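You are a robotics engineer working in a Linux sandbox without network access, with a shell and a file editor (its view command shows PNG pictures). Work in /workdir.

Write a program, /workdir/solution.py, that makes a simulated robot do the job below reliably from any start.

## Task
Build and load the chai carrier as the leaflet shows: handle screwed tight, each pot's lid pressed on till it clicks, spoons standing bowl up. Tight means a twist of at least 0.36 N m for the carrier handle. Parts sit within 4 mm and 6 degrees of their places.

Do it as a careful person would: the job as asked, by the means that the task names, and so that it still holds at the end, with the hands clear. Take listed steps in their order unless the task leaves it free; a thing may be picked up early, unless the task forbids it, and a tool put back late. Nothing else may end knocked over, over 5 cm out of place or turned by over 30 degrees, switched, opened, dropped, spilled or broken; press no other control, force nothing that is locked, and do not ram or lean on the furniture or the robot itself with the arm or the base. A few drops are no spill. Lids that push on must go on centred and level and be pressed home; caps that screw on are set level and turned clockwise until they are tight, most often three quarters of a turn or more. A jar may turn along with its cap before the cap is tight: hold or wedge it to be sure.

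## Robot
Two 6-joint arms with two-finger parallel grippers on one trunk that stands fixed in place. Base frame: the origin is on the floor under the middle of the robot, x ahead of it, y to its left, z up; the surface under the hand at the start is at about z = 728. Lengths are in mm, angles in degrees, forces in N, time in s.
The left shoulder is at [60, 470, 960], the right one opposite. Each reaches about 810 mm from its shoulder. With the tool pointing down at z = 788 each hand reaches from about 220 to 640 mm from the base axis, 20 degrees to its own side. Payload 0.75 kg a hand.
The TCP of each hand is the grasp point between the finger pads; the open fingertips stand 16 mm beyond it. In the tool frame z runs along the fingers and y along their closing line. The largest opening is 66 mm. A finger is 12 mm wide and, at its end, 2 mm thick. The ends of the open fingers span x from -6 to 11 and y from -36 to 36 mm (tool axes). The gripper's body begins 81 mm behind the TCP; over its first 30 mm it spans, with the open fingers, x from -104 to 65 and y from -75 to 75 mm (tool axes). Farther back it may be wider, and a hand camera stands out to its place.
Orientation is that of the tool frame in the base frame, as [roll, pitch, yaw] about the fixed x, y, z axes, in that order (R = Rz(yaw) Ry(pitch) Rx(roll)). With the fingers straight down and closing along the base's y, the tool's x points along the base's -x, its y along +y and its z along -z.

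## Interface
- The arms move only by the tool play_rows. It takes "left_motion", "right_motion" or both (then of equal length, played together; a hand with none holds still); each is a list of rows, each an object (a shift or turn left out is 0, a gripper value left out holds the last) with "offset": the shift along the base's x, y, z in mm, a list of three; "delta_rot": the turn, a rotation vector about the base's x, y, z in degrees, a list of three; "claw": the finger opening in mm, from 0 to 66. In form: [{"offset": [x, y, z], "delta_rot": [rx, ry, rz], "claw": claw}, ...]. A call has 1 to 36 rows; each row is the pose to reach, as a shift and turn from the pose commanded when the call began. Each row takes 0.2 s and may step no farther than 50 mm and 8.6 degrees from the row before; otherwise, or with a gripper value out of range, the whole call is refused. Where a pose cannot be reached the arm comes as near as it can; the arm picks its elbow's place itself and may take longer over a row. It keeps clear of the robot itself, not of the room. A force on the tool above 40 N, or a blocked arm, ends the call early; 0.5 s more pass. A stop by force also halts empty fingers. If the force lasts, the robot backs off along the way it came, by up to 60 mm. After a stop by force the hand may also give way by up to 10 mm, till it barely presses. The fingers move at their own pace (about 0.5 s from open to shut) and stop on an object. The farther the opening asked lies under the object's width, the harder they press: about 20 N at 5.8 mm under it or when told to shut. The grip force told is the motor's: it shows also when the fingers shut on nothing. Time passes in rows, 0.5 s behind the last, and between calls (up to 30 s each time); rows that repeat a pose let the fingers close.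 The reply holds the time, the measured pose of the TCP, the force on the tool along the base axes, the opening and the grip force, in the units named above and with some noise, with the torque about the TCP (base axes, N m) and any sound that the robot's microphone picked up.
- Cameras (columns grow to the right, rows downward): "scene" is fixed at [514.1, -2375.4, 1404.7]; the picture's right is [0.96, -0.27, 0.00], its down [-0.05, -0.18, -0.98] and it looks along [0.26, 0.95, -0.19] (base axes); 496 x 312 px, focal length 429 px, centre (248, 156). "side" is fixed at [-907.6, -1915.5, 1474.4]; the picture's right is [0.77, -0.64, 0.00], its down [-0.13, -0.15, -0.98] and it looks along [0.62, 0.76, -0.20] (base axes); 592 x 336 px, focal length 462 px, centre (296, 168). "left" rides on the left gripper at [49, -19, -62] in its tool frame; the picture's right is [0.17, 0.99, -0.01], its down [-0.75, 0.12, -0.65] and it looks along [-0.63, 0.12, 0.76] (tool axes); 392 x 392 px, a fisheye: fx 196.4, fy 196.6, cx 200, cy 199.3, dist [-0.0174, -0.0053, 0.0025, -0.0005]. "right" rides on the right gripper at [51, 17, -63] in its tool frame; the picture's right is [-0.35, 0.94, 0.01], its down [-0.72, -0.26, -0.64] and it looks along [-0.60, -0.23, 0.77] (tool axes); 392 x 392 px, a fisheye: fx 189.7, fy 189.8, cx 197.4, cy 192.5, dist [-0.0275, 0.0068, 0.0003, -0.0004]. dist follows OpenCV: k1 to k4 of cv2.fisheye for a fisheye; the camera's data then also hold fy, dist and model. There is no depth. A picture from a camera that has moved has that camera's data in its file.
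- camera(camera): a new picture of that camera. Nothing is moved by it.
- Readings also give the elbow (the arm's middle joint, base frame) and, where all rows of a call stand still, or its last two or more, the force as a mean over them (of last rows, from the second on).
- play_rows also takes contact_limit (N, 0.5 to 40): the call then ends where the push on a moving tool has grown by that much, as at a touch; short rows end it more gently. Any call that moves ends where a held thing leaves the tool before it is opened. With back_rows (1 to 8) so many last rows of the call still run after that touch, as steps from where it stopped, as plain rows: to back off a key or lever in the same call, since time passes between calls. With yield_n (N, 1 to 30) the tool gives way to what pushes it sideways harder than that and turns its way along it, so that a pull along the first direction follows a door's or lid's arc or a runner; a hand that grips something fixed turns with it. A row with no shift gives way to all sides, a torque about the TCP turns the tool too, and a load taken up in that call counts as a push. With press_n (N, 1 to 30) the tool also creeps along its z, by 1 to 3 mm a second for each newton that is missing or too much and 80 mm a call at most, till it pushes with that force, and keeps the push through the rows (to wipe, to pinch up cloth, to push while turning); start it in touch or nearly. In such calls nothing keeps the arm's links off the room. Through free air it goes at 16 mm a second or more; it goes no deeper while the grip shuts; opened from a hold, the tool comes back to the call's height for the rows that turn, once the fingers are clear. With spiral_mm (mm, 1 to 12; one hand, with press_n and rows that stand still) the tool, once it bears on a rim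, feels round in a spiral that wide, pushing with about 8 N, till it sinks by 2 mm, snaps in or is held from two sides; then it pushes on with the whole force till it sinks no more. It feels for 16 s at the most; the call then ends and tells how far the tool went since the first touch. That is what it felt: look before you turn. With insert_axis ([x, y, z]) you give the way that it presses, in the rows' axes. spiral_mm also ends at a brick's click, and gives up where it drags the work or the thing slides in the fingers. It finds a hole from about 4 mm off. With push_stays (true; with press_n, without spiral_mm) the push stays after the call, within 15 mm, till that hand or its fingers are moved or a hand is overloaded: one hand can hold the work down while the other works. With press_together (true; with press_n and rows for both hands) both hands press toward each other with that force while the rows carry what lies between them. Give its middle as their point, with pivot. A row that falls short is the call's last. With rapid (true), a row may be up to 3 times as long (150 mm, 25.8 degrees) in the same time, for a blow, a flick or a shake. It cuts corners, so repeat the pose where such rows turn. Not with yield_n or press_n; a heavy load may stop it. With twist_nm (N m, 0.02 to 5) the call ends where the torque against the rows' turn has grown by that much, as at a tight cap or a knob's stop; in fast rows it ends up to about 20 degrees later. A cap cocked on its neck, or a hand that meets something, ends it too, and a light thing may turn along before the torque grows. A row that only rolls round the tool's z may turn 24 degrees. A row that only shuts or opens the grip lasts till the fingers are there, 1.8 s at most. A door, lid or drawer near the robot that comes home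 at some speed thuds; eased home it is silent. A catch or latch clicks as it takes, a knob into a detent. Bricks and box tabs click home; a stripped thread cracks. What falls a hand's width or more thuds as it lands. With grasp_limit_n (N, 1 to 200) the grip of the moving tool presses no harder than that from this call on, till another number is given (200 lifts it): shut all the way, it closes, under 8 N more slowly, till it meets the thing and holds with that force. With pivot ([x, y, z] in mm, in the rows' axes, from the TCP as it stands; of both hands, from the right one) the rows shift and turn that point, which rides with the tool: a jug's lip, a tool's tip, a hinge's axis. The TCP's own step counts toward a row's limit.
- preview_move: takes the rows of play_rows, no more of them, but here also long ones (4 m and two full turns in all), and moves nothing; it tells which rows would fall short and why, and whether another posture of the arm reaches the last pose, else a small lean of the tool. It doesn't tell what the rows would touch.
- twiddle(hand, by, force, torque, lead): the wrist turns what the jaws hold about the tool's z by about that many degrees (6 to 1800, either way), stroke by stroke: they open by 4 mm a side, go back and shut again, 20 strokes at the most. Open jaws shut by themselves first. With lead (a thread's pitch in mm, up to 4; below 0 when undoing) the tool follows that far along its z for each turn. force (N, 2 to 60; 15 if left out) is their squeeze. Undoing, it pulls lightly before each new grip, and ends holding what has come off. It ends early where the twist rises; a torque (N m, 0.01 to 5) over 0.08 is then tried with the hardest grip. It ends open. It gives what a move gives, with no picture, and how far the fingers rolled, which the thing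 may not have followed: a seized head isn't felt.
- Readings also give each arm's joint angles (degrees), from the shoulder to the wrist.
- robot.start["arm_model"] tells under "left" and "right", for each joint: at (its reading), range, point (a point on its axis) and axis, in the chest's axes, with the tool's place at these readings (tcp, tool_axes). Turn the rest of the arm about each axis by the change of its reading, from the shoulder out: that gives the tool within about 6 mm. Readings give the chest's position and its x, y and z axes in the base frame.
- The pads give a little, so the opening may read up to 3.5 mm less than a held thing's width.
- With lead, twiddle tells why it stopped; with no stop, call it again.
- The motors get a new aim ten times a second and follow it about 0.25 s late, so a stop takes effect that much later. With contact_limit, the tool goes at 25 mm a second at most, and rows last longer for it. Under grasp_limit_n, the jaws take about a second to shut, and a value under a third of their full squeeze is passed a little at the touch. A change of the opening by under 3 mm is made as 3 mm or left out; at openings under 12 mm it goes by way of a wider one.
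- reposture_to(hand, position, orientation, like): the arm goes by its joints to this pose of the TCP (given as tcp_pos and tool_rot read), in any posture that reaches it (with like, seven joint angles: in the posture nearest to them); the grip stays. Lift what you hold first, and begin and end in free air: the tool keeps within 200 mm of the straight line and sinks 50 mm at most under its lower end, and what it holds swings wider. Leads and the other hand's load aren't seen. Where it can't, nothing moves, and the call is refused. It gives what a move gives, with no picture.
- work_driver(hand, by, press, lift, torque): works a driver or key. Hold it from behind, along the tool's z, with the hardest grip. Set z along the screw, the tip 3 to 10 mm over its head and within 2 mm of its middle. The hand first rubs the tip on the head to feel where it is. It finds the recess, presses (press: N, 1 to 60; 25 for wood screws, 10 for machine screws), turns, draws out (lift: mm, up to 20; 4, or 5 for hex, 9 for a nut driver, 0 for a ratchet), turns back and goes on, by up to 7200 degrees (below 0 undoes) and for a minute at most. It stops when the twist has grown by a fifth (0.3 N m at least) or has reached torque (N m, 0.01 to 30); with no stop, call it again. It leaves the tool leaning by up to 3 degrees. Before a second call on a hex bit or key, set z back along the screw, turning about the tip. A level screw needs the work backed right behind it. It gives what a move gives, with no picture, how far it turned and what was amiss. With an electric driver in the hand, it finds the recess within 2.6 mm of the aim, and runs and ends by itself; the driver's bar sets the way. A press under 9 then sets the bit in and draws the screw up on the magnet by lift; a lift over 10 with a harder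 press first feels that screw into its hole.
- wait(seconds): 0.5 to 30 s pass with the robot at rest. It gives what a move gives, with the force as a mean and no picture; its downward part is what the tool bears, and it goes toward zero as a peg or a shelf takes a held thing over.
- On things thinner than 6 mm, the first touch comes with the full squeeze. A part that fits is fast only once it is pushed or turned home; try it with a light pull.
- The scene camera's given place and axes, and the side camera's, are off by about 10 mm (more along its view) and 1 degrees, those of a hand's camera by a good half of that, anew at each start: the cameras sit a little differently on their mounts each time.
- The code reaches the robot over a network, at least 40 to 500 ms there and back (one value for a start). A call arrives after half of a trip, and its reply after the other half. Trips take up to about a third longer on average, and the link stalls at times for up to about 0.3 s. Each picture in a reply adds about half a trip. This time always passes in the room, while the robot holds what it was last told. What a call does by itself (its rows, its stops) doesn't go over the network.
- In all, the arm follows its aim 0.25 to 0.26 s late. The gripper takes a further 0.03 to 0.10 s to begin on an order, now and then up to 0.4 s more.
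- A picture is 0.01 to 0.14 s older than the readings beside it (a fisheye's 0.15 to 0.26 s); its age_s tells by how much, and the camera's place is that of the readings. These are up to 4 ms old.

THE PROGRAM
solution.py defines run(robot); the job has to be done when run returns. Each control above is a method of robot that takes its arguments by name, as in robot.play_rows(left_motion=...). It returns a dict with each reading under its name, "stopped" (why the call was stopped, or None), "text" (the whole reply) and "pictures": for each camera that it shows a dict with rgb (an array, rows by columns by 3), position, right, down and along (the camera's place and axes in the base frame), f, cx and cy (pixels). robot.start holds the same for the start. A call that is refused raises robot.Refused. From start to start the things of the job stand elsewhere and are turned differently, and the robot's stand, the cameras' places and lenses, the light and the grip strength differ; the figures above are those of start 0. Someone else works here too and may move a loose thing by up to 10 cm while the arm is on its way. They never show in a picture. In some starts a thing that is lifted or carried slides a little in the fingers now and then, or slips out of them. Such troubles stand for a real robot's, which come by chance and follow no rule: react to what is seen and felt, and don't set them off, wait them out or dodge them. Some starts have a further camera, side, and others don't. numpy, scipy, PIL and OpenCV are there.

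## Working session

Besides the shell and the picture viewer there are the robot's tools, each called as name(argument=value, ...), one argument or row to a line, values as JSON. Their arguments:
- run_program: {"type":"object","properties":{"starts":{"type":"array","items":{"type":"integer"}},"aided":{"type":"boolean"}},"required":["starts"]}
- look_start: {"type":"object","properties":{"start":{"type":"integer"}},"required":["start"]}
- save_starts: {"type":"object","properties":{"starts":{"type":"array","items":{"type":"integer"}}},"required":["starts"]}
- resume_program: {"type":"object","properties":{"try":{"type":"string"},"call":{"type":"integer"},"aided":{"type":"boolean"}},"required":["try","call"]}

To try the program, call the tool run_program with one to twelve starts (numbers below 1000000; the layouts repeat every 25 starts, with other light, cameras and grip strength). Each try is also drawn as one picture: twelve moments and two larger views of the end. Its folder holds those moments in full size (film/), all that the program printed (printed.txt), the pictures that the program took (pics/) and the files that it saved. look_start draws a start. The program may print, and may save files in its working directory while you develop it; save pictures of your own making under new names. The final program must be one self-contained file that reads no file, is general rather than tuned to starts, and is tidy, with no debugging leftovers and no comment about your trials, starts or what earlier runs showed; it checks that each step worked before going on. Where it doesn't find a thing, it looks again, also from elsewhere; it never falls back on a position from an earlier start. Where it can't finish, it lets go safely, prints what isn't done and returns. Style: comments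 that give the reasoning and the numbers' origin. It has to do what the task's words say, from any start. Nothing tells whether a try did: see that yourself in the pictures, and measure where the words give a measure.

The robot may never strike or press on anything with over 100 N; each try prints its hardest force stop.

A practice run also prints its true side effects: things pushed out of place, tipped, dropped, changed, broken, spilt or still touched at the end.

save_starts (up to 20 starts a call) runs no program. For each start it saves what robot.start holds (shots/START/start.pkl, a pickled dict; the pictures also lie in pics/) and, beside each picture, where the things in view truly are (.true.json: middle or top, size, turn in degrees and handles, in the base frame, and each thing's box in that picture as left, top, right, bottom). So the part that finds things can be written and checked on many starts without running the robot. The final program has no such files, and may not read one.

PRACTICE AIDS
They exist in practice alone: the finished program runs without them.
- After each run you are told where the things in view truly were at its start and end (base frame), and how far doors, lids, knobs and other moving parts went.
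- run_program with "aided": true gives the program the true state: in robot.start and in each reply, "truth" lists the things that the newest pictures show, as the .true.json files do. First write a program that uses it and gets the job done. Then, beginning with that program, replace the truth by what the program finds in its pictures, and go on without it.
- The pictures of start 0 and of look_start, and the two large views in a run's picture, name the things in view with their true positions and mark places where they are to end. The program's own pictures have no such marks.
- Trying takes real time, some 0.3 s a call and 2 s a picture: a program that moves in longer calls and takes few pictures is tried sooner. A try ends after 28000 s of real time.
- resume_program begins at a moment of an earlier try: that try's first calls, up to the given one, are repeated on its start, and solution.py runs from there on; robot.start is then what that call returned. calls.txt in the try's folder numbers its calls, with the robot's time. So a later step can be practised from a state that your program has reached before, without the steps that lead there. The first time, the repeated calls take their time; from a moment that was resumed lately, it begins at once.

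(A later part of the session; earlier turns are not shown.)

```bash
cd /workdir; cut -c1-220 runs/007_start0/printed.txt
```

```text
[46/20] calibration misfit [20.9 20.6 24.8 16.5 22.2 16.3 29.1 25.   6.  13.2  7.7  8.5  8.5  8.7 13.1  9.9  4.7  9.8 11.6 12.2]
[46/20] [346.4  -5.6 741. ] -90.0 [([339.0, 1.0, 746.0], 92.0, 0)]
[46/20] [-0.9  1.4 -1.   3.2  0.2  2.1] [ 0.6 -0.5 -0.2  0.3  0.1  0.3] [[ 0.2  1.7  0.4  0.2  0.3  0. ]
 [-0.3  0.5 -0.1 -0.3  0.1 -0.1]]
[46/20] [-0.7  0.   0.4  0.6 -1.5 -2.8] [-0.  -0.4 -0.1 -0.5 -0.4  0.1] [[ 0.2  1.9  1.   0.   0.1  0.1]
 [-0.2  0.3  0.1 -0.4 -0.4  0.1]]
[47/20] CHECKPOINT cal call 47 clock 111.0
[48/20] at [-0.3 -1.1  2.3] [-0.1 -0.3 -0.2 -0.3  0.3  0.2]
[50/20] at [-1.5  0.3  0.6] [-0.1 -0.6  1.  -0.2 -0.7  0.3]
[52/21] at [1.9 0.5 0.3] [ 0.1  0.5 -0.9  0.2  0.6 -0.4]
[54/22] at [-0.1 -0.5 -3.8] [-0.1  0.4 -0.1  0.1  0.  -0. ]
[56/23] at [ 0.2 -0.8 -5.3] [-0.   0.4  0.3 -0.1 -0.4  0. ]
[58/24] at [ 0.4 -0.2 -3.2] [ 0.   0.5 -0.2 -0.   0.1 -0.1]
[60/25] at [-0.4  1.2 -0.6] [-0.1 -0.1  0.3  0.2  0.1  0.1]
[62/26] at [ 0.4  0.2 -1. ] [ 0.1  0.   0.1 -0.  -0.1  0.2]
[65/27] at [ 0.2 -0.1  1.5] [-0.  -0.  -0.3  0.1  0.4 -0.3]
[69/27] fine [-0.   0.1  0.1] [ 0.6  0.7 -0.4] [-0.1  0.  -0.7] [-0.2  0.2 -0.7]
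[73/27] fine [-0.4  0.6 -0.7] [-0.4  0.6 -0.7] [-0.3  0.2 -0.5] [-0.7 -0.1 -0.2]
[77/27] fine [-0.3 -0.7  0.7] [ 0.1 -0.7  0.4] [-0.4  0.4 -1.6] [ 1.2 -0.8  1.8]
[81/27] fine [-0.3 -2.  -0.9] [-0.4 -0.3 -1.6] [ 0.2  0.4 -0.2] [ 0.1  0.4 -0.2]
[85/27] fine [ 0.4 -0.3 -0. ] [-0.5  0.3 -0.9] [ 0.2  0.2 -1. ] [ 0.2 -0.   0.1]
[89/27] fine [0.8 0.5 0.3] [ 0.2 -0.2  0.1] [ 0.2 -0.2  0.1] [ 0.2 -0.2  0.1]
[93/27] fine [-0.6  0.7 -1.1] [-0.2  1.1 -1.5] [ 0.8  0.  -1. ] [-0.6  0.2 -1. ]
[97/27] fine [-0.3 -0.2  0.1] [-0.2  0.1 -1.7] [-0.2  0.1 -1.9] [-0.3  0.3 -0.9]
[98/27] fine [ 0.  -0.2 -0.7]
[99/27] fine [ 0.1 -0.5  0.3]
[100/27] fine [-0.   0.2 -0.1]
[101/27] fine [-0.4  0.2 -1. ]
[102/27] fine [-0.4  0.3 -0.8]
[103/27] fine [-0.3 -0.1 -0.2]
[104/27] at [ 0.6 -1.1  0.5] [ 0.   0.   0.  -0.3 -0.4  0.2]
[105/28] unreachable [471.4  72.4 829.5] [-43.5  31.4 101.8  -6.5   1.    1.2]
[106/28] at [ 0.5 -2.7  2.7] [-0.2 -0.1 -0.2 -0.  -0.2 -0. ]
[109/29] at [-1.6  0.7 -3.3] [ 0.1  0.3  0.1  0.  -0.1  0.5]
[110/30] unreachable [471.4 -47.6 829.5] [46.3 35.5 95.3  6.6  5.2 -3.9]
[111/30] at [-0.8  0.8 -1.3] [ 0.2  0.1  0.  -0.2  0.   0. ]
[113/31] at [ -2.8  -1.1 -11.3] [-0.   1.2  0.1  0.2 -0.3  0. ]
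[115/32] at [-0.7 -0.   0.3] [ 0.  -0.1  0.1  0.1  0.1 -0.3]
[117/33] at [1.7 0.8 0.7] [ 0.   0.2 -0.5 -0.1  0.3 -0.2]
[119/34] at [ 1.1 -0.8  1.3] [-0.2  0.  -0.3 -0.   0.4 -0.3]
[121/35] at [-0.3  1.5  2.9] [ 0.2 -0.9  0.3  0.2 -0.5  0. ]
[123/36] at [ 1.  -1.2  2.1] [-0.3 -0.6  0.2 -0.  -0.1 -0.3]
[125/37] at [0.5 1.6 1.3] [ 0.2 -0.1 -0.2 -0.1 -0.   0.6]
[127/38] at [-0.8  0.3  2.3] [ 0.3 -0.5  0.  -0.2  0.2  0.5]
[130/39] at [ 1.2 -0.5  2.6] [ 0.2 -0.5  0.  -0.3 -0.1  0.2]
[132/40] at [-1.7  1.3 -0.3] [ 0.  -0.2  0.3  0.1  0.2 -0.1]
[134/41] at [-0.6  0.4 -2.1] [-0.   0.3 -0.1  0.2  0.2 -0.1]
[136/42] at [-1.7 -1.  -4.7] [-0.1  0.3  0.2  0.1 -0.2  0. ]
[138/43] at [-0.6 -0.5 -1.5] [-0.2  0.2 -0.2  0.1  0.5 -0.3]
[141/44] at [-1.  -3.1 -7.9] [-0.1  0.6  0.2 -0.1  0.4 -0.1]
[143/45] at [  0.3  -0.2 -11.6] [-0.   1.1  0.1 -0.1 -0.2  0.6]
real 207 cpu 11
                                                                                                                                                                                                                            
```

```bash
cd /workdir && ls -la . src exp tools runs && cat build.sh && cat src/10_geometry.py src/20_arm.py
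```

```text
.:
total 88
drwxr-xr-x 10 agent agent  4096 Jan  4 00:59 .
drwxr-xr-x 22 root  root   4096 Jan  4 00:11 ..
-rwxr-xr-x  1 agent agent   260 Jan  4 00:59 build.sh
drwxr-xr-x  2 agent agent  4096 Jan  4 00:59 exp
drwxr-xr-x  2 agent agent  4096 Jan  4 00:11 pics
drwxr-xr-x  9 agent agent  4096 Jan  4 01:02 runs
drwxr-xr-x 30 agent agent  4096 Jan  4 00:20 shots
-rw-r--r--  1 agent agent 41067 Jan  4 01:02 solution.py
drwxr-xr-x  2 agent agent  4096 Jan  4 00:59 src
drwxr-xr-x  3 agent agent  4096 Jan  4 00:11 start0
drwxr-xr-x  2 agent agent  4096 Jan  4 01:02 tools
drwxr-xr-x  2 agent agent  4096 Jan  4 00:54 view

exp:
total 12
drwxr-xr-x  2 agent agent 4096 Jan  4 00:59 .
drwxr-xr-x 10 agent agent 4096 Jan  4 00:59 ..
-rw-r--r--  1 agent agent 2274 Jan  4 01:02 e1.py

runs:
total 36
drwxr-xr-x  9 agent agent 4096 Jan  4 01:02 .
drwxr-xr-x 10 agent agent 4096 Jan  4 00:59 ..
drwxr-xr-x  3 agent agent 4096 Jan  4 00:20 003_start1
drwxr-xr-x  4 agent agent 4096 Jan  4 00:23 004_start0
drwxr-xr-x  4 agent agent 4096 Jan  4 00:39 005_start0
drwxr-xr-x  4 agent agent 4096 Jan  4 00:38 005_start25
drwxr-xr-x  4 agent agent 4096 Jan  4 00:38 005_start50
drwxr-xr-x  4 agent agent 4096 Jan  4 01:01 006_start0
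drwxr-xr-x  4 agent agent 4096 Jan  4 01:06 007_start0

src:
total 56
drwxr-xr-x  2 agent agent  4096 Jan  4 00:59 .
drwxr-xr-x 10 agent agent  4096 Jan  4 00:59 ..
-rw-r--r--  1 agent agent  3173 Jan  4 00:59 10_geometry.py
-rw-r--r--  1 agent agent  9287 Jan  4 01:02 20_arm.py
-rw-r--r--  1 agent agent 11095 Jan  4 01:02 30_view.py
-rw-r--r--  1 agent agent  7436 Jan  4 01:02 40_calib.py
-rw-r--r--  1 agent agent  5168 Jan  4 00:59 50_room.py
-rw-r--r--  1 agent agent  2634 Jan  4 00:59 dev.py

tools:
total 64
drwxr-xr-x  2 agent agent 4096 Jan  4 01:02 .
drwxr-xr-x 10 agent agent 4096 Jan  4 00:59 ..
-rw-r--r--  1 agent agent 1384 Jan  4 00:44 an1.py
-rw-r--r--  1 agent agent 2954 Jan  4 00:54 an2.py
-rw-r--r--  1 agent agent 1205 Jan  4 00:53 an3.py
-rw-r--r--  1 agent agent 1317 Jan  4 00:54 an3b.py
-rw-r--r--  1 agent agent 1346 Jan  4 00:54 an3c.py
-rw-r--r--  1 agent agent  368 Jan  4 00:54 an4.py
-rw-r--r--  1 agent agent 2429 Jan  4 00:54 an5.py
-rw-r--r--  1 agent agent 3246 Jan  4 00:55 an6.py
-rw-r--r--  1 agent agent 1139 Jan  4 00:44 cam0.py
-rw-r--r--  1 agent agent  836 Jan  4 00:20 common.py
-rw-r--r--  1 agent agent  397 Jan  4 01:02 ed.py
-rw-r--r--  1 agent agent 1966 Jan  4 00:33 exp_head.py
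-rw-r--r--  1 agent agent 1324 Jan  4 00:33 kin0.py
-rw-r--r--  1 agent agent 1231 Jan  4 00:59 off.py
#!/bin/bash
# build.sh exp/file.py -> dev build ; build.sh -> final build
cd /workdir
if [ -n "$1" ]; then cat src/[0-9]*.py src/dev.py "$@" > solution.py; else cat src/[0-9]*.py | grep -v '#DEV' > solution.py; fi
python3 -c "exec(open('solution.py').read())"
import copy

import cv2
import numpy as np
from scipy import ndimage
from scipy.optimize import least_squares
from scipy.spatial import ConvexHull
from scipy.spatial.distance import cdist
from scipy.spatial.transform import Rotation

# --------------------------------------------------------------------------------------
# Geometry. Poses are 4x4 matrices, lengths mm, angles degrees; all helpers broadcast.
# --------------------------------------------------------------------------------------
X, Y, Z = np.eye(3)


def norm(v):
    return np.linalg.norm(v, axis=-1)


def unit(v):
    return v / (norm(v)[..., None] + 1e-12)


def wrap(angle, period=360.0):
    return (angle + period / 2) % period - period / 2


def bearing(v):
    """Direction of a vector seen from above."""
    return np.degrees(np.arctan2(v[..., 1], v[..., 0]))


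def heading(angle):
    """Level unit vector with that bearing."""
    a = np.radians(angle)
    return np.stack([np.cos(a), np.sin(a), 0 * a], -1)


def shift(v):
    v = np.asarray(v, float)
    pose = np.tile(np.eye(4), v.shape[:-1] + (1, 1))
    pose[..., :3, 3] = v
    return pose


def turn(axis, angle):
    """Turn about the x, y or z axis (0, 1, 2)."""
    a = np.radians(angle)
    i, j = (axis + 1) % 3, (axis + 2) % 3
    pose = np.tile(np.eye(4), np.shape(a) + (1, 1))
    pose[..., i, i] = pose[..., j, j] = np.cos(a)
    pose[..., j, i] = np.sin(a)
    pose[..., i, j] = -np.sin(a)
    return pose


def twist(v):
    """Pose from six numbers: a shift and a rotation vector."""
    pose = shift(v[:3])
    pose[:3, :3] = cv2.Rodrigues(np.radians(np.asarray(v[3:], float)))[0]
    return pose


def untwist(pose):
    return np.r_[pose[:3, 3], Rotation.from_matrix(pose[:3, :3]).as_rotvec(degrees=True)]


def inv(pose):
    return np.linalg.inv(pose)


def origin(pose):
    return pose[..., :3, 3]


def axis_of(pose, index=2):
    return pose[..., :3, index]


def lean(pose):
    """Angle between a pose's z axis and the vertical."""
    return np.degrees(np.arccos(np.clip(pose[..., 2, 2], -1, 1)))


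def apply(pose, points):
    """Points (n, 3) under one pose or under a stack of poses."""
    moved = np.asarray(points, float) @ np.swapaxes(pose[..., :3, :3], -1, -2)
    return moved + (origin(pose) if pose.ndim == 2 else origin(pose)[..., None, :])


def frame(point, z_axis, x_hint):
    """Pose at a point with the given z axis and its x axis as near the hint as can be."""
    z = unit(np.asarray(z_axis, float))
    y = unit(np.cross(z, x_hint))
    pose = shift(point)
    pose[:3, :3] = np.c_[np.cross(y, z), y, z]
    return pose


def between(a, b, part):
    return a @ twist(untwist(inv(a) @ b) * part)


def aimed(point, azimuth, tilt, roll=0.0):
    """Tool pose whose fingers point `tilt` off straight down, toward `azimuth`.
    Without roll the closing line is level and the hand's camera is underneath."""
    return shift(point) @ turn(2, azimuth) @ turn(1, 180.0 - np.asarray(tilt)) @ turn(2, roll)


def combos(*ranges):
    """Every combination of the ranges' values, as one flat array per range."""
    return [g.ravel().astype(float) for g in np.meshgrid(*ranges, indexing="ij")]


# --------------------------------------------------------------------------------------
# The arms.
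# --------------------------------------------------------------------------------------
# Link sizes, read off robot.start["arm_model"]: the upper arm is cranked by 60 in 300.
UPPER_ARM = np.array([60.0, 0.0, 300.0])
FOREARM, HAND = 300.0, 199.7
# The wrist reaches 606 from the shoulder; stopping short keeps the elbow clearly bent.
WRIST_REACH = 598.0
# The model's joint ranges less a margin, since rows are cut short some degrees early. The
# wrist always stays bent one way: rows also fall short where it comes nearly straight.
JOINT_LOW = np.array([-150.0, -60.0, 25.0, -160.0, 14.0, -160.0])
JOINT_HIGH = np.array([150.0, 66.0, 160.0, 160.0, 114.0, 160.0])
# Reading minus command of each joint after it has moved up or down its scale (measured in
# free air): friction, and for shoulder and elbow the arm's own weight.
TRAIL_RISING = np.array([-0.17, 0.20, -0.08, -0.12, -0.22, -0.25])
TRAIL_FALLING = np.array([0.17, 2.05, 0.90, 0.12, 0.28, 0.22])
WIDE_OPEN = 66.0


class Trouble(Exception):
    """A step did not work out; the message says what was seen or felt."""


def forward(shoulder, q):
    """Tool pose for joint angles (..., 6)."""
    q = np.moveaxis(np.asarray(q), -1, 0)
    return (shoulder @ turn(2, q[0]) @ turn(1, q[1]) @ shift(UPPER_ARM) @ turn(1, q[2])
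            @ shift(FOREARM * Z) @ turn(2, q[3]) @ turn(1, q[4]) @ turn(2, q[5])
            @ shift(HAND * Z))


def backward(shoulder, pose):
    """Joint angles for tool poses, elbow up, and the wrist's distance from the shoulder."""
    pose = inv(shoulder) @ pose
    wrist = origin(pose) - HAND * axis_of(pose)
    far, upper = norm(wrist), norm(UPPER_ARM)
    crank = np.arctan2(UPPER_ARM[0], UPPER_ARM[2])
    bend = np.arccos(np.clip((far**2 - upper**2 - FOREARM**2) / (2 * upper * FOREARM), -1, 1))
    rise = np.arctan2(FOREARM * np.sin(bend), upper + FOREARM * np.cos(bend))
    q0 = bearing(wrist)
    q1 = np.degrees(np.arctan2(norm(wrist[..., :2]), wrist[..., 2]) - rise - crank)
    q2 = np.degrees(bend + crank)
    m = turn(1, -q1 - q2) @ turn(2, -q0) @ pose
    q5 = np.degrees(np.arctan2(m[..., 2, 1], -m[..., 2, 0]))
    return np.stack([q0, q1, q2, bearing(axis_of(m)), lean(m), q5], -1), far


class Arm:
    """One arm: turns true poses into rows, and readings into true poses."""

    def __init__(self, robot, side):
        self.robot, self.side = robot, side
        self.sign = 1 if side == "left" else -1
        start = robot.start
        self.nominal = shift(np.add(start["arm_model"][side]["point"][1], start["chest position"]))
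        # What calibration corrects: the shoulder's place, the joints' zeros, the camera.
        self.shoulder, self.zeros = self.nominal, np.zeros(6)
        self.read(start)
        self.told_mount = inv(self.reading) @ told_pose(start["pictures"][side])
        self.mount = self.told_mount
        self.trail = np.array([TRAIL_FALLING, TRAIL_RISING])
        self.guess_command()
        self.lens_radius = None
        self.held = self.in_hand = None  # the thing in the fingers, and its pose there

    def read(self, reply):
        self.reply = reply
        self.reading = shift(reply[self.side + "_tcp_pos"])
        self.reading[:3, :3] = Rotation.from_euler(
            "xyz", reply[self.side + "_tool_rot"], degrees=True).as_matrix()
        self.width = reply[self.side + "_gripper_width"]
        # The told joint angles come in tenths of a degree, a millimetre at the hand.
        self.q = backward(self.nominal, self.reading)[0]

    def true_pose(self, q):
        return forward(self.shoulder, q + self.zeros)

    @property
    def pose(self):
        return self.true_pose(self.q)

    def solve(self, pose):
        """Motor angles for true poses, and whether each is within reach."""
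        q, far = backward(self.shoulder, pose)
        q = q - self.zeros
        return q, (far < WRIST_REACH) & np.all((q > JOINT_LOW) & (q < JOINT_HIGH), -1)

    def outward(self, point):
        return bearing(point - origin(self.shoulder))

    def play(self, commands, claw=None, **options):
        """Send commanded poses as rows. Tells why the robot stopped early, if it did."""
        poses = [self.command]
        for pose in commands:  # split what exceeds a row's 50 mm or 8.6 degrees
            last, step = poses[-1], untwist(inv(poses[-1]) @ pose)
            parts = int(max(norm(step[:3]) / 48, norm(step[3:]) / 8.2)) + 1
            poses += [between(last, pose, (i + 1) / parts) for i in range(parts)]
        for first in range(1, len(poses), 20):  # 20 rows turn less than half a turn
            chunk, rows = poses[first:first + 20], []
            for pose in chunk:
                rows.append({"offset": (origin(pose) - origin(self.command)).tolist(),
                             "delta_rot": untwist(pose @ inv(self.command))[3:].tolist()})
                if claw is not None:
                    rows[-1]["claw"] = float(np.clip(claw, 0, WIDE_OPEN))
            self.read(self.robot.play_rows(**{self.side + "_motion": rows}, **options))
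            self.command = chunk[-1]
            short = [text for key, text in self.reply.items() if "out of reach" in key]
            if self.reply["stopped"] or short:
                self.guess_command()
                return self.reply["stopped"] or short[0]
        return None

    def guess_command(self):
        """Rows count from the commanded pose, which is not told. At the start and after a
        stop it lies about where the arm stands, less its sag."""
        self.command = forward(self.nominal, self.q - self.trail.mean(0))
        self.command_known = False
        self.sense = np.zeros(6)  # the way each joint moved last

    def fix_command(self):
        """In free air: make the commanded pose known again by naming it outright."""
        if self.command_known:
            return
        angles = Rotation.from_matrix(self.command[:3, :3]).as_euler("xyz", degrees=True)
        try:
            self.read(self.robot.reposture_to(
                hand=self.side, position=origin(self.command).tolist(), orientation=angles.tolist(),
                like=list(self.reply[self.side + "_joint angles"])))
        except self.robot.Refused:
            return
        self.command_known = not self.reply["stopped"]
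        self.trail = np.array([TRAIL_FALLING, TRAIL_RISING])

    def aim(self):
        return backward(self.nominal, self.command)[0]

    def follow(self, path, **options):
        """Go along motor angles, each joint aimed ahead by what it is going to trail."""
        at, trail, aims = self.q.copy(), wrap(self.q - self.aim()), []
        trail = np.clip(trail, TRAIL_RISING - 1.5, TRAIL_FALLING + 1.5)
        start, sense = self.q.copy(), self.sense.copy()
        for q in path:
            moves = np.abs(q - at) > 0.03
            sense[moves] = np.sign(q - at)[moves]
            trail[moves] = np.where(sense > 0, self.trail[1], self.trail[0])[moves]
            at[moves] = q[moves]
            aims.append(at - trail)
        # One more row at the end: the arm follows a quarter of a second late.
        stopped = self.play(forward(self.nominal, aims + aims[-1:]), **options)
        if not stopped:
            self.sense = sense
            self.learn_trail(np.abs(at - start) > 0.03)
        return stopped

    def learn_trail(self, moved):
        """Friction changes with posture and load, so follow what the last move showed."""
        seen = wrap(self.q - self.aim())
        for row, (way, usual) in enumerate(((-1, TRAIL_FALLING), (1, TRAIL_RISING))):
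            new = np.clip(seen, usual - 0.9, usual + 0.9)
            self.trail[row] += 0.7 * (new - self.trail[row]) * (moved & (self.sense == way))

    def straight(self, goal, start=None, step=25.0):
        """Motor angles along a straight line to a pose, or None where that leaves the reach."""
        path = [self.q if start is None else start]
        begin = self.true_pose(path[0])
        way = untwist(inv(begin) @ goal)
        count = int(max(norm(way[:3]) / step, norm(way[3:]) / min(step / 2, 6))) + 1
        for i in range(count):
            q, ok = self.solve(begin @ twist(way * (i + 1) / count))
            if not ok or np.abs(q - path[-1]).max() > 30:
                return None
            path.append(q)
        return path[1:]

    def move(self, goal, step=25.0, **options):
        """Straight to a pose, `step` mm to a row."""
        path = self.straight(goal, step=step)
        if path is None:
            raise Trouble(f"the {self.side} arm cannot reach {origin(goal).round()}")
        return self.follow(path, **options)

    def settle(self, goal, within=0.5, tries=5):
        """Repeat a move till the readings say that the hand is there."""
        for _ in range(tries):
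            miss = origin(self.pose) - origin(goal)
            if norm(miss[:2]) < within and abs(miss[2]) < 2 * within:
                break
            self.move(goal, step=8.0)

    def grip(self, opening, **options):
        self.play([self.command] * 2, claw=opening, **options)
        return self.width

    def look(self):
        return View(self, self.robot.camera(camera=self.side)["pictures"][self.side])
```

```bash
cd /workdir && cat src/30_view.py src/40_calib.py
```

```text
# --------------------------------------------------------------------------------------
# Pictures, and fitting outlines to them.
# --------------------------------------------------------------------------------------
# Fits of the ring plate put the optical axis this far from the told picture centre.
CENTRE_SHIFT = np.array([0.5, 1.0])
# One finger with the jaws shut, in tool axes, as two convex pieces (triangulated from the
# hand cameras): the wedge that ends in the 12 mm tip, and the knuckle behind it.
FINGER = [np.array([[8.1, 0, 16], [-3.7, 0, 16], [8.1, 2.6, 16], [-3.7, 2.6, 16],
                    [19, 3.5, -38], [-5, 3.5, -38], [19, 26, -38], [-5, 26, -38]]),
          np.array([[x, y, z] for y in (3.5, 28) for x, z in
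                    ((-5, -38), (19, -38), (24, -44), (24, -52), (17, -75), (-18, -75), (-6, -54))])]
STEP, RIDGE = 0, 1  # an outline shows as a change of colour, or as a thin bright line


def told_pose(picture):
    pose = shift(picture["position"])
    pose[:3, :3] = Rotation.from_matrix(
        np.c_[picture["right"], picture["down"], picture["along"]]).as_matrix()
    return pose


def sample(image, pixels):
    """Image values at pixel positions (..., 2); zero outside the image."""
    flat = np.float32(pixels).reshape(-1, 2)
    padded = np.pad(flat, ((0, -len(flat) % 1024 or 1024), (0, 0))).reshape(-1, 1024, 2)
    values = cv2.remap(image, padded, None, cv2.INTER_LINEAR)
    return values.reshape(-1, *image.shape[2:])[:len(flat)].reshape(pixels.shape[:-1] + image.shape[2:])


def blur(image, sigma):
    return cv2.GaussianBlur(np.float32(image), (0, 0), sigma)


def finger_pieces(opening):
    return [(piece + opening / 2 * Y) * [1, side, 1] for side in (1, -1) for piece in FINGER]


class View:
    """A picture of a hand camera with the place that it was taken from."""

    def __init__(self, arm, picture):
        self.arm, self.rgb, self.opening = arm, np.asarray(picture["rgb"]), arm.width
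        self.focal = np.array([picture["f"], picture["fy"]])
        self.centre = np.array([picture["cx"], picture["cy"]]) + CENTRE_SHIFT
        self.bend = np.r_[np.asarray(picture["dist"])[::-1], 1.0]
        self.q = backward(arm.nominal, told_pose(picture) @ inv(arm.told_mount))[0]
        self.place()

    def place(self):
        """Work out the camera's pose, and which pixels show the room and not the hand."""
        self.tool = self.arm.true_pose(self.q)
        self.pose = self.tool @ self.arm.mount
        grid = np.stack(np.meshgrid(*map(np.arange, self.rgb.shape[1::-1])), -1)
        radius = norm(grid - self.centre)
        if self.arm.lens_radius is None:  # beyond the lens's circle the picture is black
            lit = blur(self.rgb.max(2), 1.5) > 30
            self.arm.lens_radius = np.percentile(radius[lit], 99.8) - 5
        ahead = self.rays(grid) @ axis_of(self.tool) > -0.08  # the gripper's body is behind
        self.clear = np.uint8((radius < self.arm.lens_radius) & ahead)
        for piece in finger_pieces(self.opening):
            self.clear &= 1 - self.cover(apply(self.tool, piece))

    @property
    def eye(self):
        return origin(self.pose)

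    @property
    def tone(self):
        """The picture on a scale on which contrast depends little on the light."""
        return np.log(blur(self.rgb, 0.6) + 60)

    def project(self, points):
        p = (points - self.eye) @ self.pose[:3, :3]
        off = norm(p[..., :2]) + 1e-9
        angle = np.arctan2(off, p[..., 2])
        bent = angle * np.polyval(self.bend, np.minimum(angle**2, 2.4))
        return p[..., :2] * (bent / off)[..., None] * self.focal + self.centre

    def rays(self, pixels):
        flat = (pixels - self.centre) / self.focal
        angle = bent = norm(flat) + 1e-9
        for _ in range(4):
            angle = bent / np.polyval(self.bend, np.minimum(angle**2, 2.4))
        local = np.concatenate([flat * (np.sin(angle) / bent)[..., None], np.cos(angle)[..., None]], -1)
        return local @ self.pose[:3, :3].T

    def cover(self, corners, margin=2):
        """Mask of the pixels that a convex body with these corners hides."""
        a, b = np.triu_indices(len(corners), 1)  # straight edges bulge in a fisheye
        pixels = self.project(np.vstack([corners, (corners[a] + corners[b]) / 2]))
        mask = np.zeros(self.rgb.shape[:2], np.uint8)
        hull = cv2.convexHull(np.int32(pixels.round()))
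        cv2.fillConvexPoly(mask, hull, 1)
        return cv2.polylines(mask, [hull], True, 1, 2 * margin) if margin else mask

    def sees(self, points):
        return sample(self.clear, self.project(points)) > 0

    def across(self, points, tangents):
        """Pixels of outline points, and the unit vectors across the outline there."""
        pixels = self.project(points)
        along = unit(self.project(points + 0.1 * tangents) - pixels)
        return pixels, along[..., ::-1] * [-1, 1]

    def find_edges(self, outline, reach, clear=None):
        """For each outline point the likeliest edge within `reach` pixels across it:
        its place, the direction across, and a weight from 0 to 1."""
        pixels, normal = self.across(outline[:, :3], outline[:, 3:6])
        steps = np.arange(-reach - 2.5, reach + 2.6, 0.5)
        spots = pixels[:, None] + normal[:, None] * steps[:, None]
        tone, along = self.tone, normal[:, None, ::-1] * [1, -1]
        profile = sum(sample(tone, spots + k * along) for k in (-1, 0, 1)) / 3
        change = norm(profile[:, 5:-3] - profile[:, 3:-5])
        grey = profile.mean(2)
        ridge = grey[:, 4:-4] - np.maximum(grey[:, :-8], grey[:, 8:]) * 0.6 \
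            - np.minimum(grey[:, :-8], grey[:, 8:]) * 0.4
        strength = np.where(outline[:, 6:7] == RIDGE, ridge, change)
        steps = steps[4:-4]
        before, here, after = strength[:, :-2], strength[:, 1:-1], strength[:, 2:]
        free = sample(self.clear if clear is None else clear, spots)[:, 5:-5] > 0
        peak = (here >= before) & (here >= after) & free
        merit = peak * np.sqrt(np.maximum(here, 0)) * np.exp(-0.5 * (steps[1:-1] / reach)**2)
        best = np.arange(len(pixels)), merit.argmax(1)
        curve = before[best] - 2 * here[best] + after[best] - 1e-9
        offset = steps[best[1] + 1] + 0.25 * np.clip((before[best] - after[best]) / curve, -1, 1)
        # Grain alone gives about 0.02; a proper edge gives 0.1 or more.
        weight = peak[best] * np.clip((here[best] - 0.02) / 0.06, 0, 1)
        visible = free[:, free.shape[1] // 2]
        return pixels + normal * offset[:, None], normal, weight * visible, visible

    def from_above(self, grid, height):
        """The tone and the clear mask as they would lie on a level plane."""
        pixels = self.project(grid + height * Z)
        return sample(self.tone, pixels), sample(self.clear, pixels)


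def ring(centre, radius, count, kind=STEP):
    """Outline of a level circle. An outline has a row (point, tangent, kind) per point."""
    out = heading(np.arange(count) * 360 / count)
    return np.c_[centre + radius * out, np.cross(Z, out), np.full(count, kind)]


def edge(a, b, count, kind=STEP):
    a, b = np.asarray(a, float), np.asarray(b, float)
    part = (np.arange(count)[:, None] + 0.5) / count
    return np.c_[a + (b - a) * part, np.tile(unit(b - a), (count, 1)), np.full(count, kind)]


def rectangle(half_x, half_y, height, spacing=8):
    corners = [np.array([i * half_x, j * half_y, height]) for i, j in ((1, 1), (-1, 1), (-1, -1), (1, -1))]
    return np.vstack([edge(a, b, int(norm(b - a) / spacing) + 1)
                      for a, b in zip(corners, corners[1:] + corners[:1])])


def placed(pose, outline):
    return np.c_[apply(pose, outline[:, :3]), outline[:, 3:6] @ pose[:3, :3].T, outline[:, 6:]]


class Fit:
    """The pose at which a thing's outline lies on the edges in some views.

    outline(eye) gives the outline in the thing's own axes as seen from there. `slack` is
    how far the pose may plausibly be off the guess, along and about the thing's axes.
    `share` tells how much of the visible outline found an edge within a pixel."""

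    def __init__(self, outline, guess, views, slack, reaches=(6, 4, 3, 2, 2), masks=None):
        prior = np.diag(1 / np.square(np.maximum(slack, 1e-3)))
        masks = masks or [None] * len(views)
        self.pose = guess
        for reach in reaches:
            slopes, misses, weights, seen = [], [], [], []
            for view, mask in zip(views, masks):
                local = outline(apply(inv(self.pose), view.eye))
                found, normal, weight, visible = view.find_edges(placed(self.pose, local), reach, mask)
                nudged = self.pose @ NUDGES
                miss = ((view.project(apply(nudged, local[:, :3])) - found) * normal).sum(-1)
                slopes.append((miss[1:] - miss[0]).T / 0.01)
                misses.append(miss[0])
                weights.append(weight)
                seen.append(visible)
            slope, miss, weight, seen = map(np.concatenate, (slopes, misses, weights, seen))
            drift, step = untwist(inv(guess) @ self.pose), np.zeros(6)
            for scale in np.array([1, 0.6, 0.4, 0.3, 0.3]) * reach:
                # Neighbouring points err together, so each counts as good to 1 px only.
                trust = weight / (1 + ((miss + slope @ step) / scale)**2)**2
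                self.firmness = slope.T @ (slope * trust[:, None])
                step = -np.linalg.solve(self.firmness + prior, slope.T @ (trust * miss) + prior @ drift)
            self.pose = self.pose @ twist(step)
        self.count = int(seen.sum())
        self.share = (weight * (np.abs(miss + slope @ step) < 1)).sum() / max(self.count, 1)
        self.doubt = np.sqrt(np.diag(np.linalg.inv(self.firmness + prior)))


NUDGES = np.array([twist(v) for v in np.vstack([np.zeros(6), 0.01 * np.eye(6)])])


def level_grid(x_range, y_range, cell):
    xs, ys = np.meshgrid(np.arange(*x_range, cell), np.arange(*y_range, cell), indexing="ij")
    return np.dstack([xs, ys, 0 * xs]).astype(float)


def edge_field(tone, clear, sigma=1.0, floor=0.03):
    """Edge direction at each pixel as (cos, sin) of twice its angle, scaled by a strength
    that saturates at 1, so that dark-on-light and light-on-dark count alike."""
    tone = blur(tone, sigma)
    d0, d1 = np.gradient(tone, axis=(0, 1))
    a, b, c = (d0 * d0).sum(2), (d1 * d1).sum(2), (d0 * d1).sum(2)
    clear = cv2.erode(np.uint8(clear), np.ones((3, 3)))
    return np.float32(np.dstack([a - b, 2 * c]) * (clear / (a + b + floor**2))[..., None])


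def circle_score(field, radius):
    """How much of a circle of that radius (cells) about each cell lies on edges along it."""
    span = np.arange(-int(radius) - 3, int(radius) + 4)
    i, j = np.meshgrid(span, span, indexing="ij")
    band = np.exp(-0.5 * (np.hypot(i, j) - radius)**2)
    angle = 2 * np.arctan2(j, i)
    return sum(cv2.filter2D(field[..., k], -1, np.float32(band * wave(angle) / band.sum()),
                            borderType=cv2.BORDER_CONSTANT) for k, wave in enumerate((np.cos, np.sin)))


# --------------------------------------------------------------------------------------
# Calibration. The readings are degrees off the truth, so each arm first measures itself:
# its fingers show where the camera sits, the ring plate where the hand really goes.
# --------------------------------------------------------------------------------------
# The ring plate, measured in close pictures: x along its length, z = 0 on its top.
BIG_HOLES = np.array([[x, y, 0.0] for x in (-128, -50, 50, 128) for y in (40, -40)])
PIN_HOLES = np.array([[-89.0, 0, 0], [89.0, 0, 0]])
SPOON_HOLES = np.array([[0, 58.0, 0], [0, -58.0, 0]])
HOLE_RADIUS = 25.7
PLATE_OUTLINE = np.vstack([ring(c, HOLE_RADIUS, 28) for c in BIG_HOLES]
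                          + [ring(c, 3.9, 8) for c in (*PIN_HOLES, 0 * Z)]
                          + [ring(c, 3.4, 8) for c in SPOON_HOLES] + [rectangle(162.2, 74.2, 0)])
PLATE_REST = 19.0  # the plate's top above the table while it lies on its two battens
TABLE_ABOUT = 728.0  # the task's figure; only where the search for the plate begins
# The three edges by which a fully open finger stands out against the room.
FINGER_EDGES = [((16.0, 53.0, -24.0), (8.5, 36.5, 14.0), 16),
                ((6.9, 33.0, 16.0), (-2.5, 33.0, 16.0), 8),
                ((-3.76, 33.17, 14.0), (-5.02, 37.07, -46.0), 24)]


def fit_mount(views):
    """Place the camera on the hand by the open fingers, which alone stay sharp in the
    mean of several pictures."""
    view, arm = copy.copy(views[0]), views[0].arm
    view.rgb, view.pose = np.mean([v.rgb for v in views], 0), arm.told_mount
    view.clear = np.ones_like(view.clear)
    mirror = np.array([1, -1, 1])
    outline = np.vstack([edge(a, b, n) for a, b, n in FINGER_EDGES]
                        + [edge(b * mirror, a * mirror, n) for a, b, n in FINGER_EDGES])
    offsets = np.c_[tuple(combos(*[np.arange(-18, 18.1, 1.5)] * 3))]
    pixels, normal = view.across(outline[:, :3] + offsets[:, None], outline[:, 3:6])
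    bright = np.log(blur(view.rgb.max(2), 1) + 10)
    contrast = np.tanh(2 * (sample(bright, pixels + 2.5 * normal) - sample(bright, pixels - 2.5 * normal)))
    guess = shift(offsets[contrast.mean(1).argmax()])
    fit = Fit(lambda eye: outline, guess, [view], [9, 9, 9, 0.6, 0.6, 0.6], (3, 2, 2))
    return inv(fit.pose) @ arm.told_mount


def search_plate(view, height):
    """Find the plate in one view by its eight big holes, each allowed some 7 mm of play
    because an uncalibrated view is skewed. Gives a Fit, or None."""
    cell = 2.5
    grid = level_grid((130, 760), (-430, 430), cell)
    holes = circle_score(edge_field(*view.from_above(grid, height)), HOLE_RADIUS / cell)
    near = ndimage.maximum_filter(holes, 7)
    best = (0.0, None)
    for yaw in np.arange(-150, -30, 2.0):
        cells = apply(turn(2, yaw), BIG_HOLES)[:, :2] / cell
        score = sum(ndimage.shift(near + 0.2 * holes, -c.round(), order=0) for c in cells)
        if score.max() > best[0]:
            best = (score.max(), shift(grid.reshape(-1, 3)[score.argmax()] + height * Z) @ turn(2, yaw))
    if best[1] is None:
        return None
    guess, spots, marks = best[1], [], []
    for hole in BIG_HOLES:
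        score = holes * (norm(grid[..., :2] - apply(guess, hole)[:2]) < 14)
        if score.max() > 0.25:
            marks.append(hole)
            spots.append(view.project(grid.reshape(-1, 3)[score.argmax()] + height * Z))
    if len(marks) < 4:
        return None
    rough = least_squares(lambda v: np.r_[(view.project(apply(guess @ twist(v), marks)) - spots).ravel(),
                                          v / [30, 30, 15, 4, 4, 10]], np.zeros(6), loss="soft_l1").x
    fit = Fit(lambda eye: PLATE_OUTLINE, guess @ twist(rough), [view], [30, 30, 30, 8, 8, 8], (5, 4, 3, 2, 2))
    return fit if fit.share > 0.55 and fit.count > 130 else None


def adjust(arms, sightings, plate):
    """Choose each arm's joint zeros and shoulder, and the level plate's pose, so that all
    sightings (view, plate's pose in the camera, root of its firmness) agree."""
    def misses(values):
        for arm, own in zip(arms, values[4:].reshape(2, 12)):
            arm.zeros, arm.shoulder = own[:6], arm.nominal @ twist(own[6:])
        pose = shift(values[:3]) @ turn(2, values[3])
        return pose, np.array([root @ untwist(inv(view.arm.true_pose(view.q) @ view.arm.mount @ seen) @ pose)
                               for view, seen, root in sightings])

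    # The task puts the errors at some millimetres and 2 to 6 degrees, mostly in the wrist.
    slack = np.tile([1.5, 1, 1, 4, 3, 5, 8, 8, 4, 0.3, 0.3, 0.01], 2)
    first = np.r_[origin(plate), bearing(axis_of(plate, 0)), np.zeros(24)]
    best = least_squares(lambda v: np.r_[misses(v)[1].ravel(), v[4:] / slack], first,
                         loss="soft_l1", f_scale=2.0, max_nfev=12)
    plate, left_over = misses(best.x)
    return plate, norm(left_over)


def sighting(view, fit):
    # However sharp the fit, the arm repeats itself only to about 0.3 mm and 0.08 degrees.
    spread = np.linalg.inv(fit.firmness) * 0.25 + np.diag(np.square([0.3] * 3 + [0.08] * 3))
    return view, inv(view.pose) @ fit.pose, np.linalg.cholesky(np.linalg.inv(spread)).T


# Postures that work every joint over the range that the job needs: how far the hand stands
# back from the plate and to its side, its height, and its azimuth, tilt and roll.
CALIBRATION_POSTURES = [(20, 60, 230, 0, 5, -100), (90, -40, 215, 30, 40, -60), (70, 0, 235, 0, 42, 0),
                        (60, -110, 215, 50, 35, 10), (-20, 0, 205, 0, 22, 0), (60, 110, 215, -50, 35, -10),
                        (90, 40, 215, -30, 40, 60), (20, -60, 230, 0, 5, 100), (130, 0, 330, 0, 15, 40)]


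def calibrate(room):
    """Calibrate both arms. Gives the plate's pose and the pictures taken on the way."""
    sightings, views = [], []
    for arm in room.arms:
        arm.fix_command()
    for arm in room.arms:
        room.travel(room.other(arm), room.home(room.other(arm)))
        plate = None
        for x, y in ((330, 120), (350, 40), (280, 220)):
            room.travel(arm, arm.solve(aimed([x, y * arm.sign, TABLE_ABOUT + 290], -50 * arm.sign, 15,
                                             -30 * arm.sign))[0])
            own = [arm.look()]
            plate = search_plate(own[0], TABLE_ABOUT + PLATE_REST)
            if plate:
                break
        if not plate:
            raise Trouble("the ring plate is nowhere to be seen")
        centre = origin(plate.pose) * [1, 1, 0] + TABLE_ABOUT * Z
        out = arm.outward(centre)
        for back, side, height, azimuth, tilt, roll in CALIBRATION_POSTURES:
            spots = apply(turn(2, out), [[-back - more, side, height] for more in range(0, 200, 15)])
            q, ok = arm.solve(aimed(centre + spots, out + azimuth, tilt, roll))
            if ok.any() and room.route(arm, q[ok][0]) is not None:
                room.travel(arm, q[ok][0])
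                own.append(arm.look())
        arm.mount = fit_mount(own)
        for view in own:
            view.place()
            fit = search_plate(view, origin(plate.pose)[2])
            if fit:
                sightings.append(sighting(view, fit))
        views += own
    plate, misfit = adjust(room.arms, sightings, plate.pose)
    note("calibration misfit", misfit)  #DEV
    for view in views:
        view.place()
    room.table = origin(plate)[2] - PLATE_REST
    return plate, views
```

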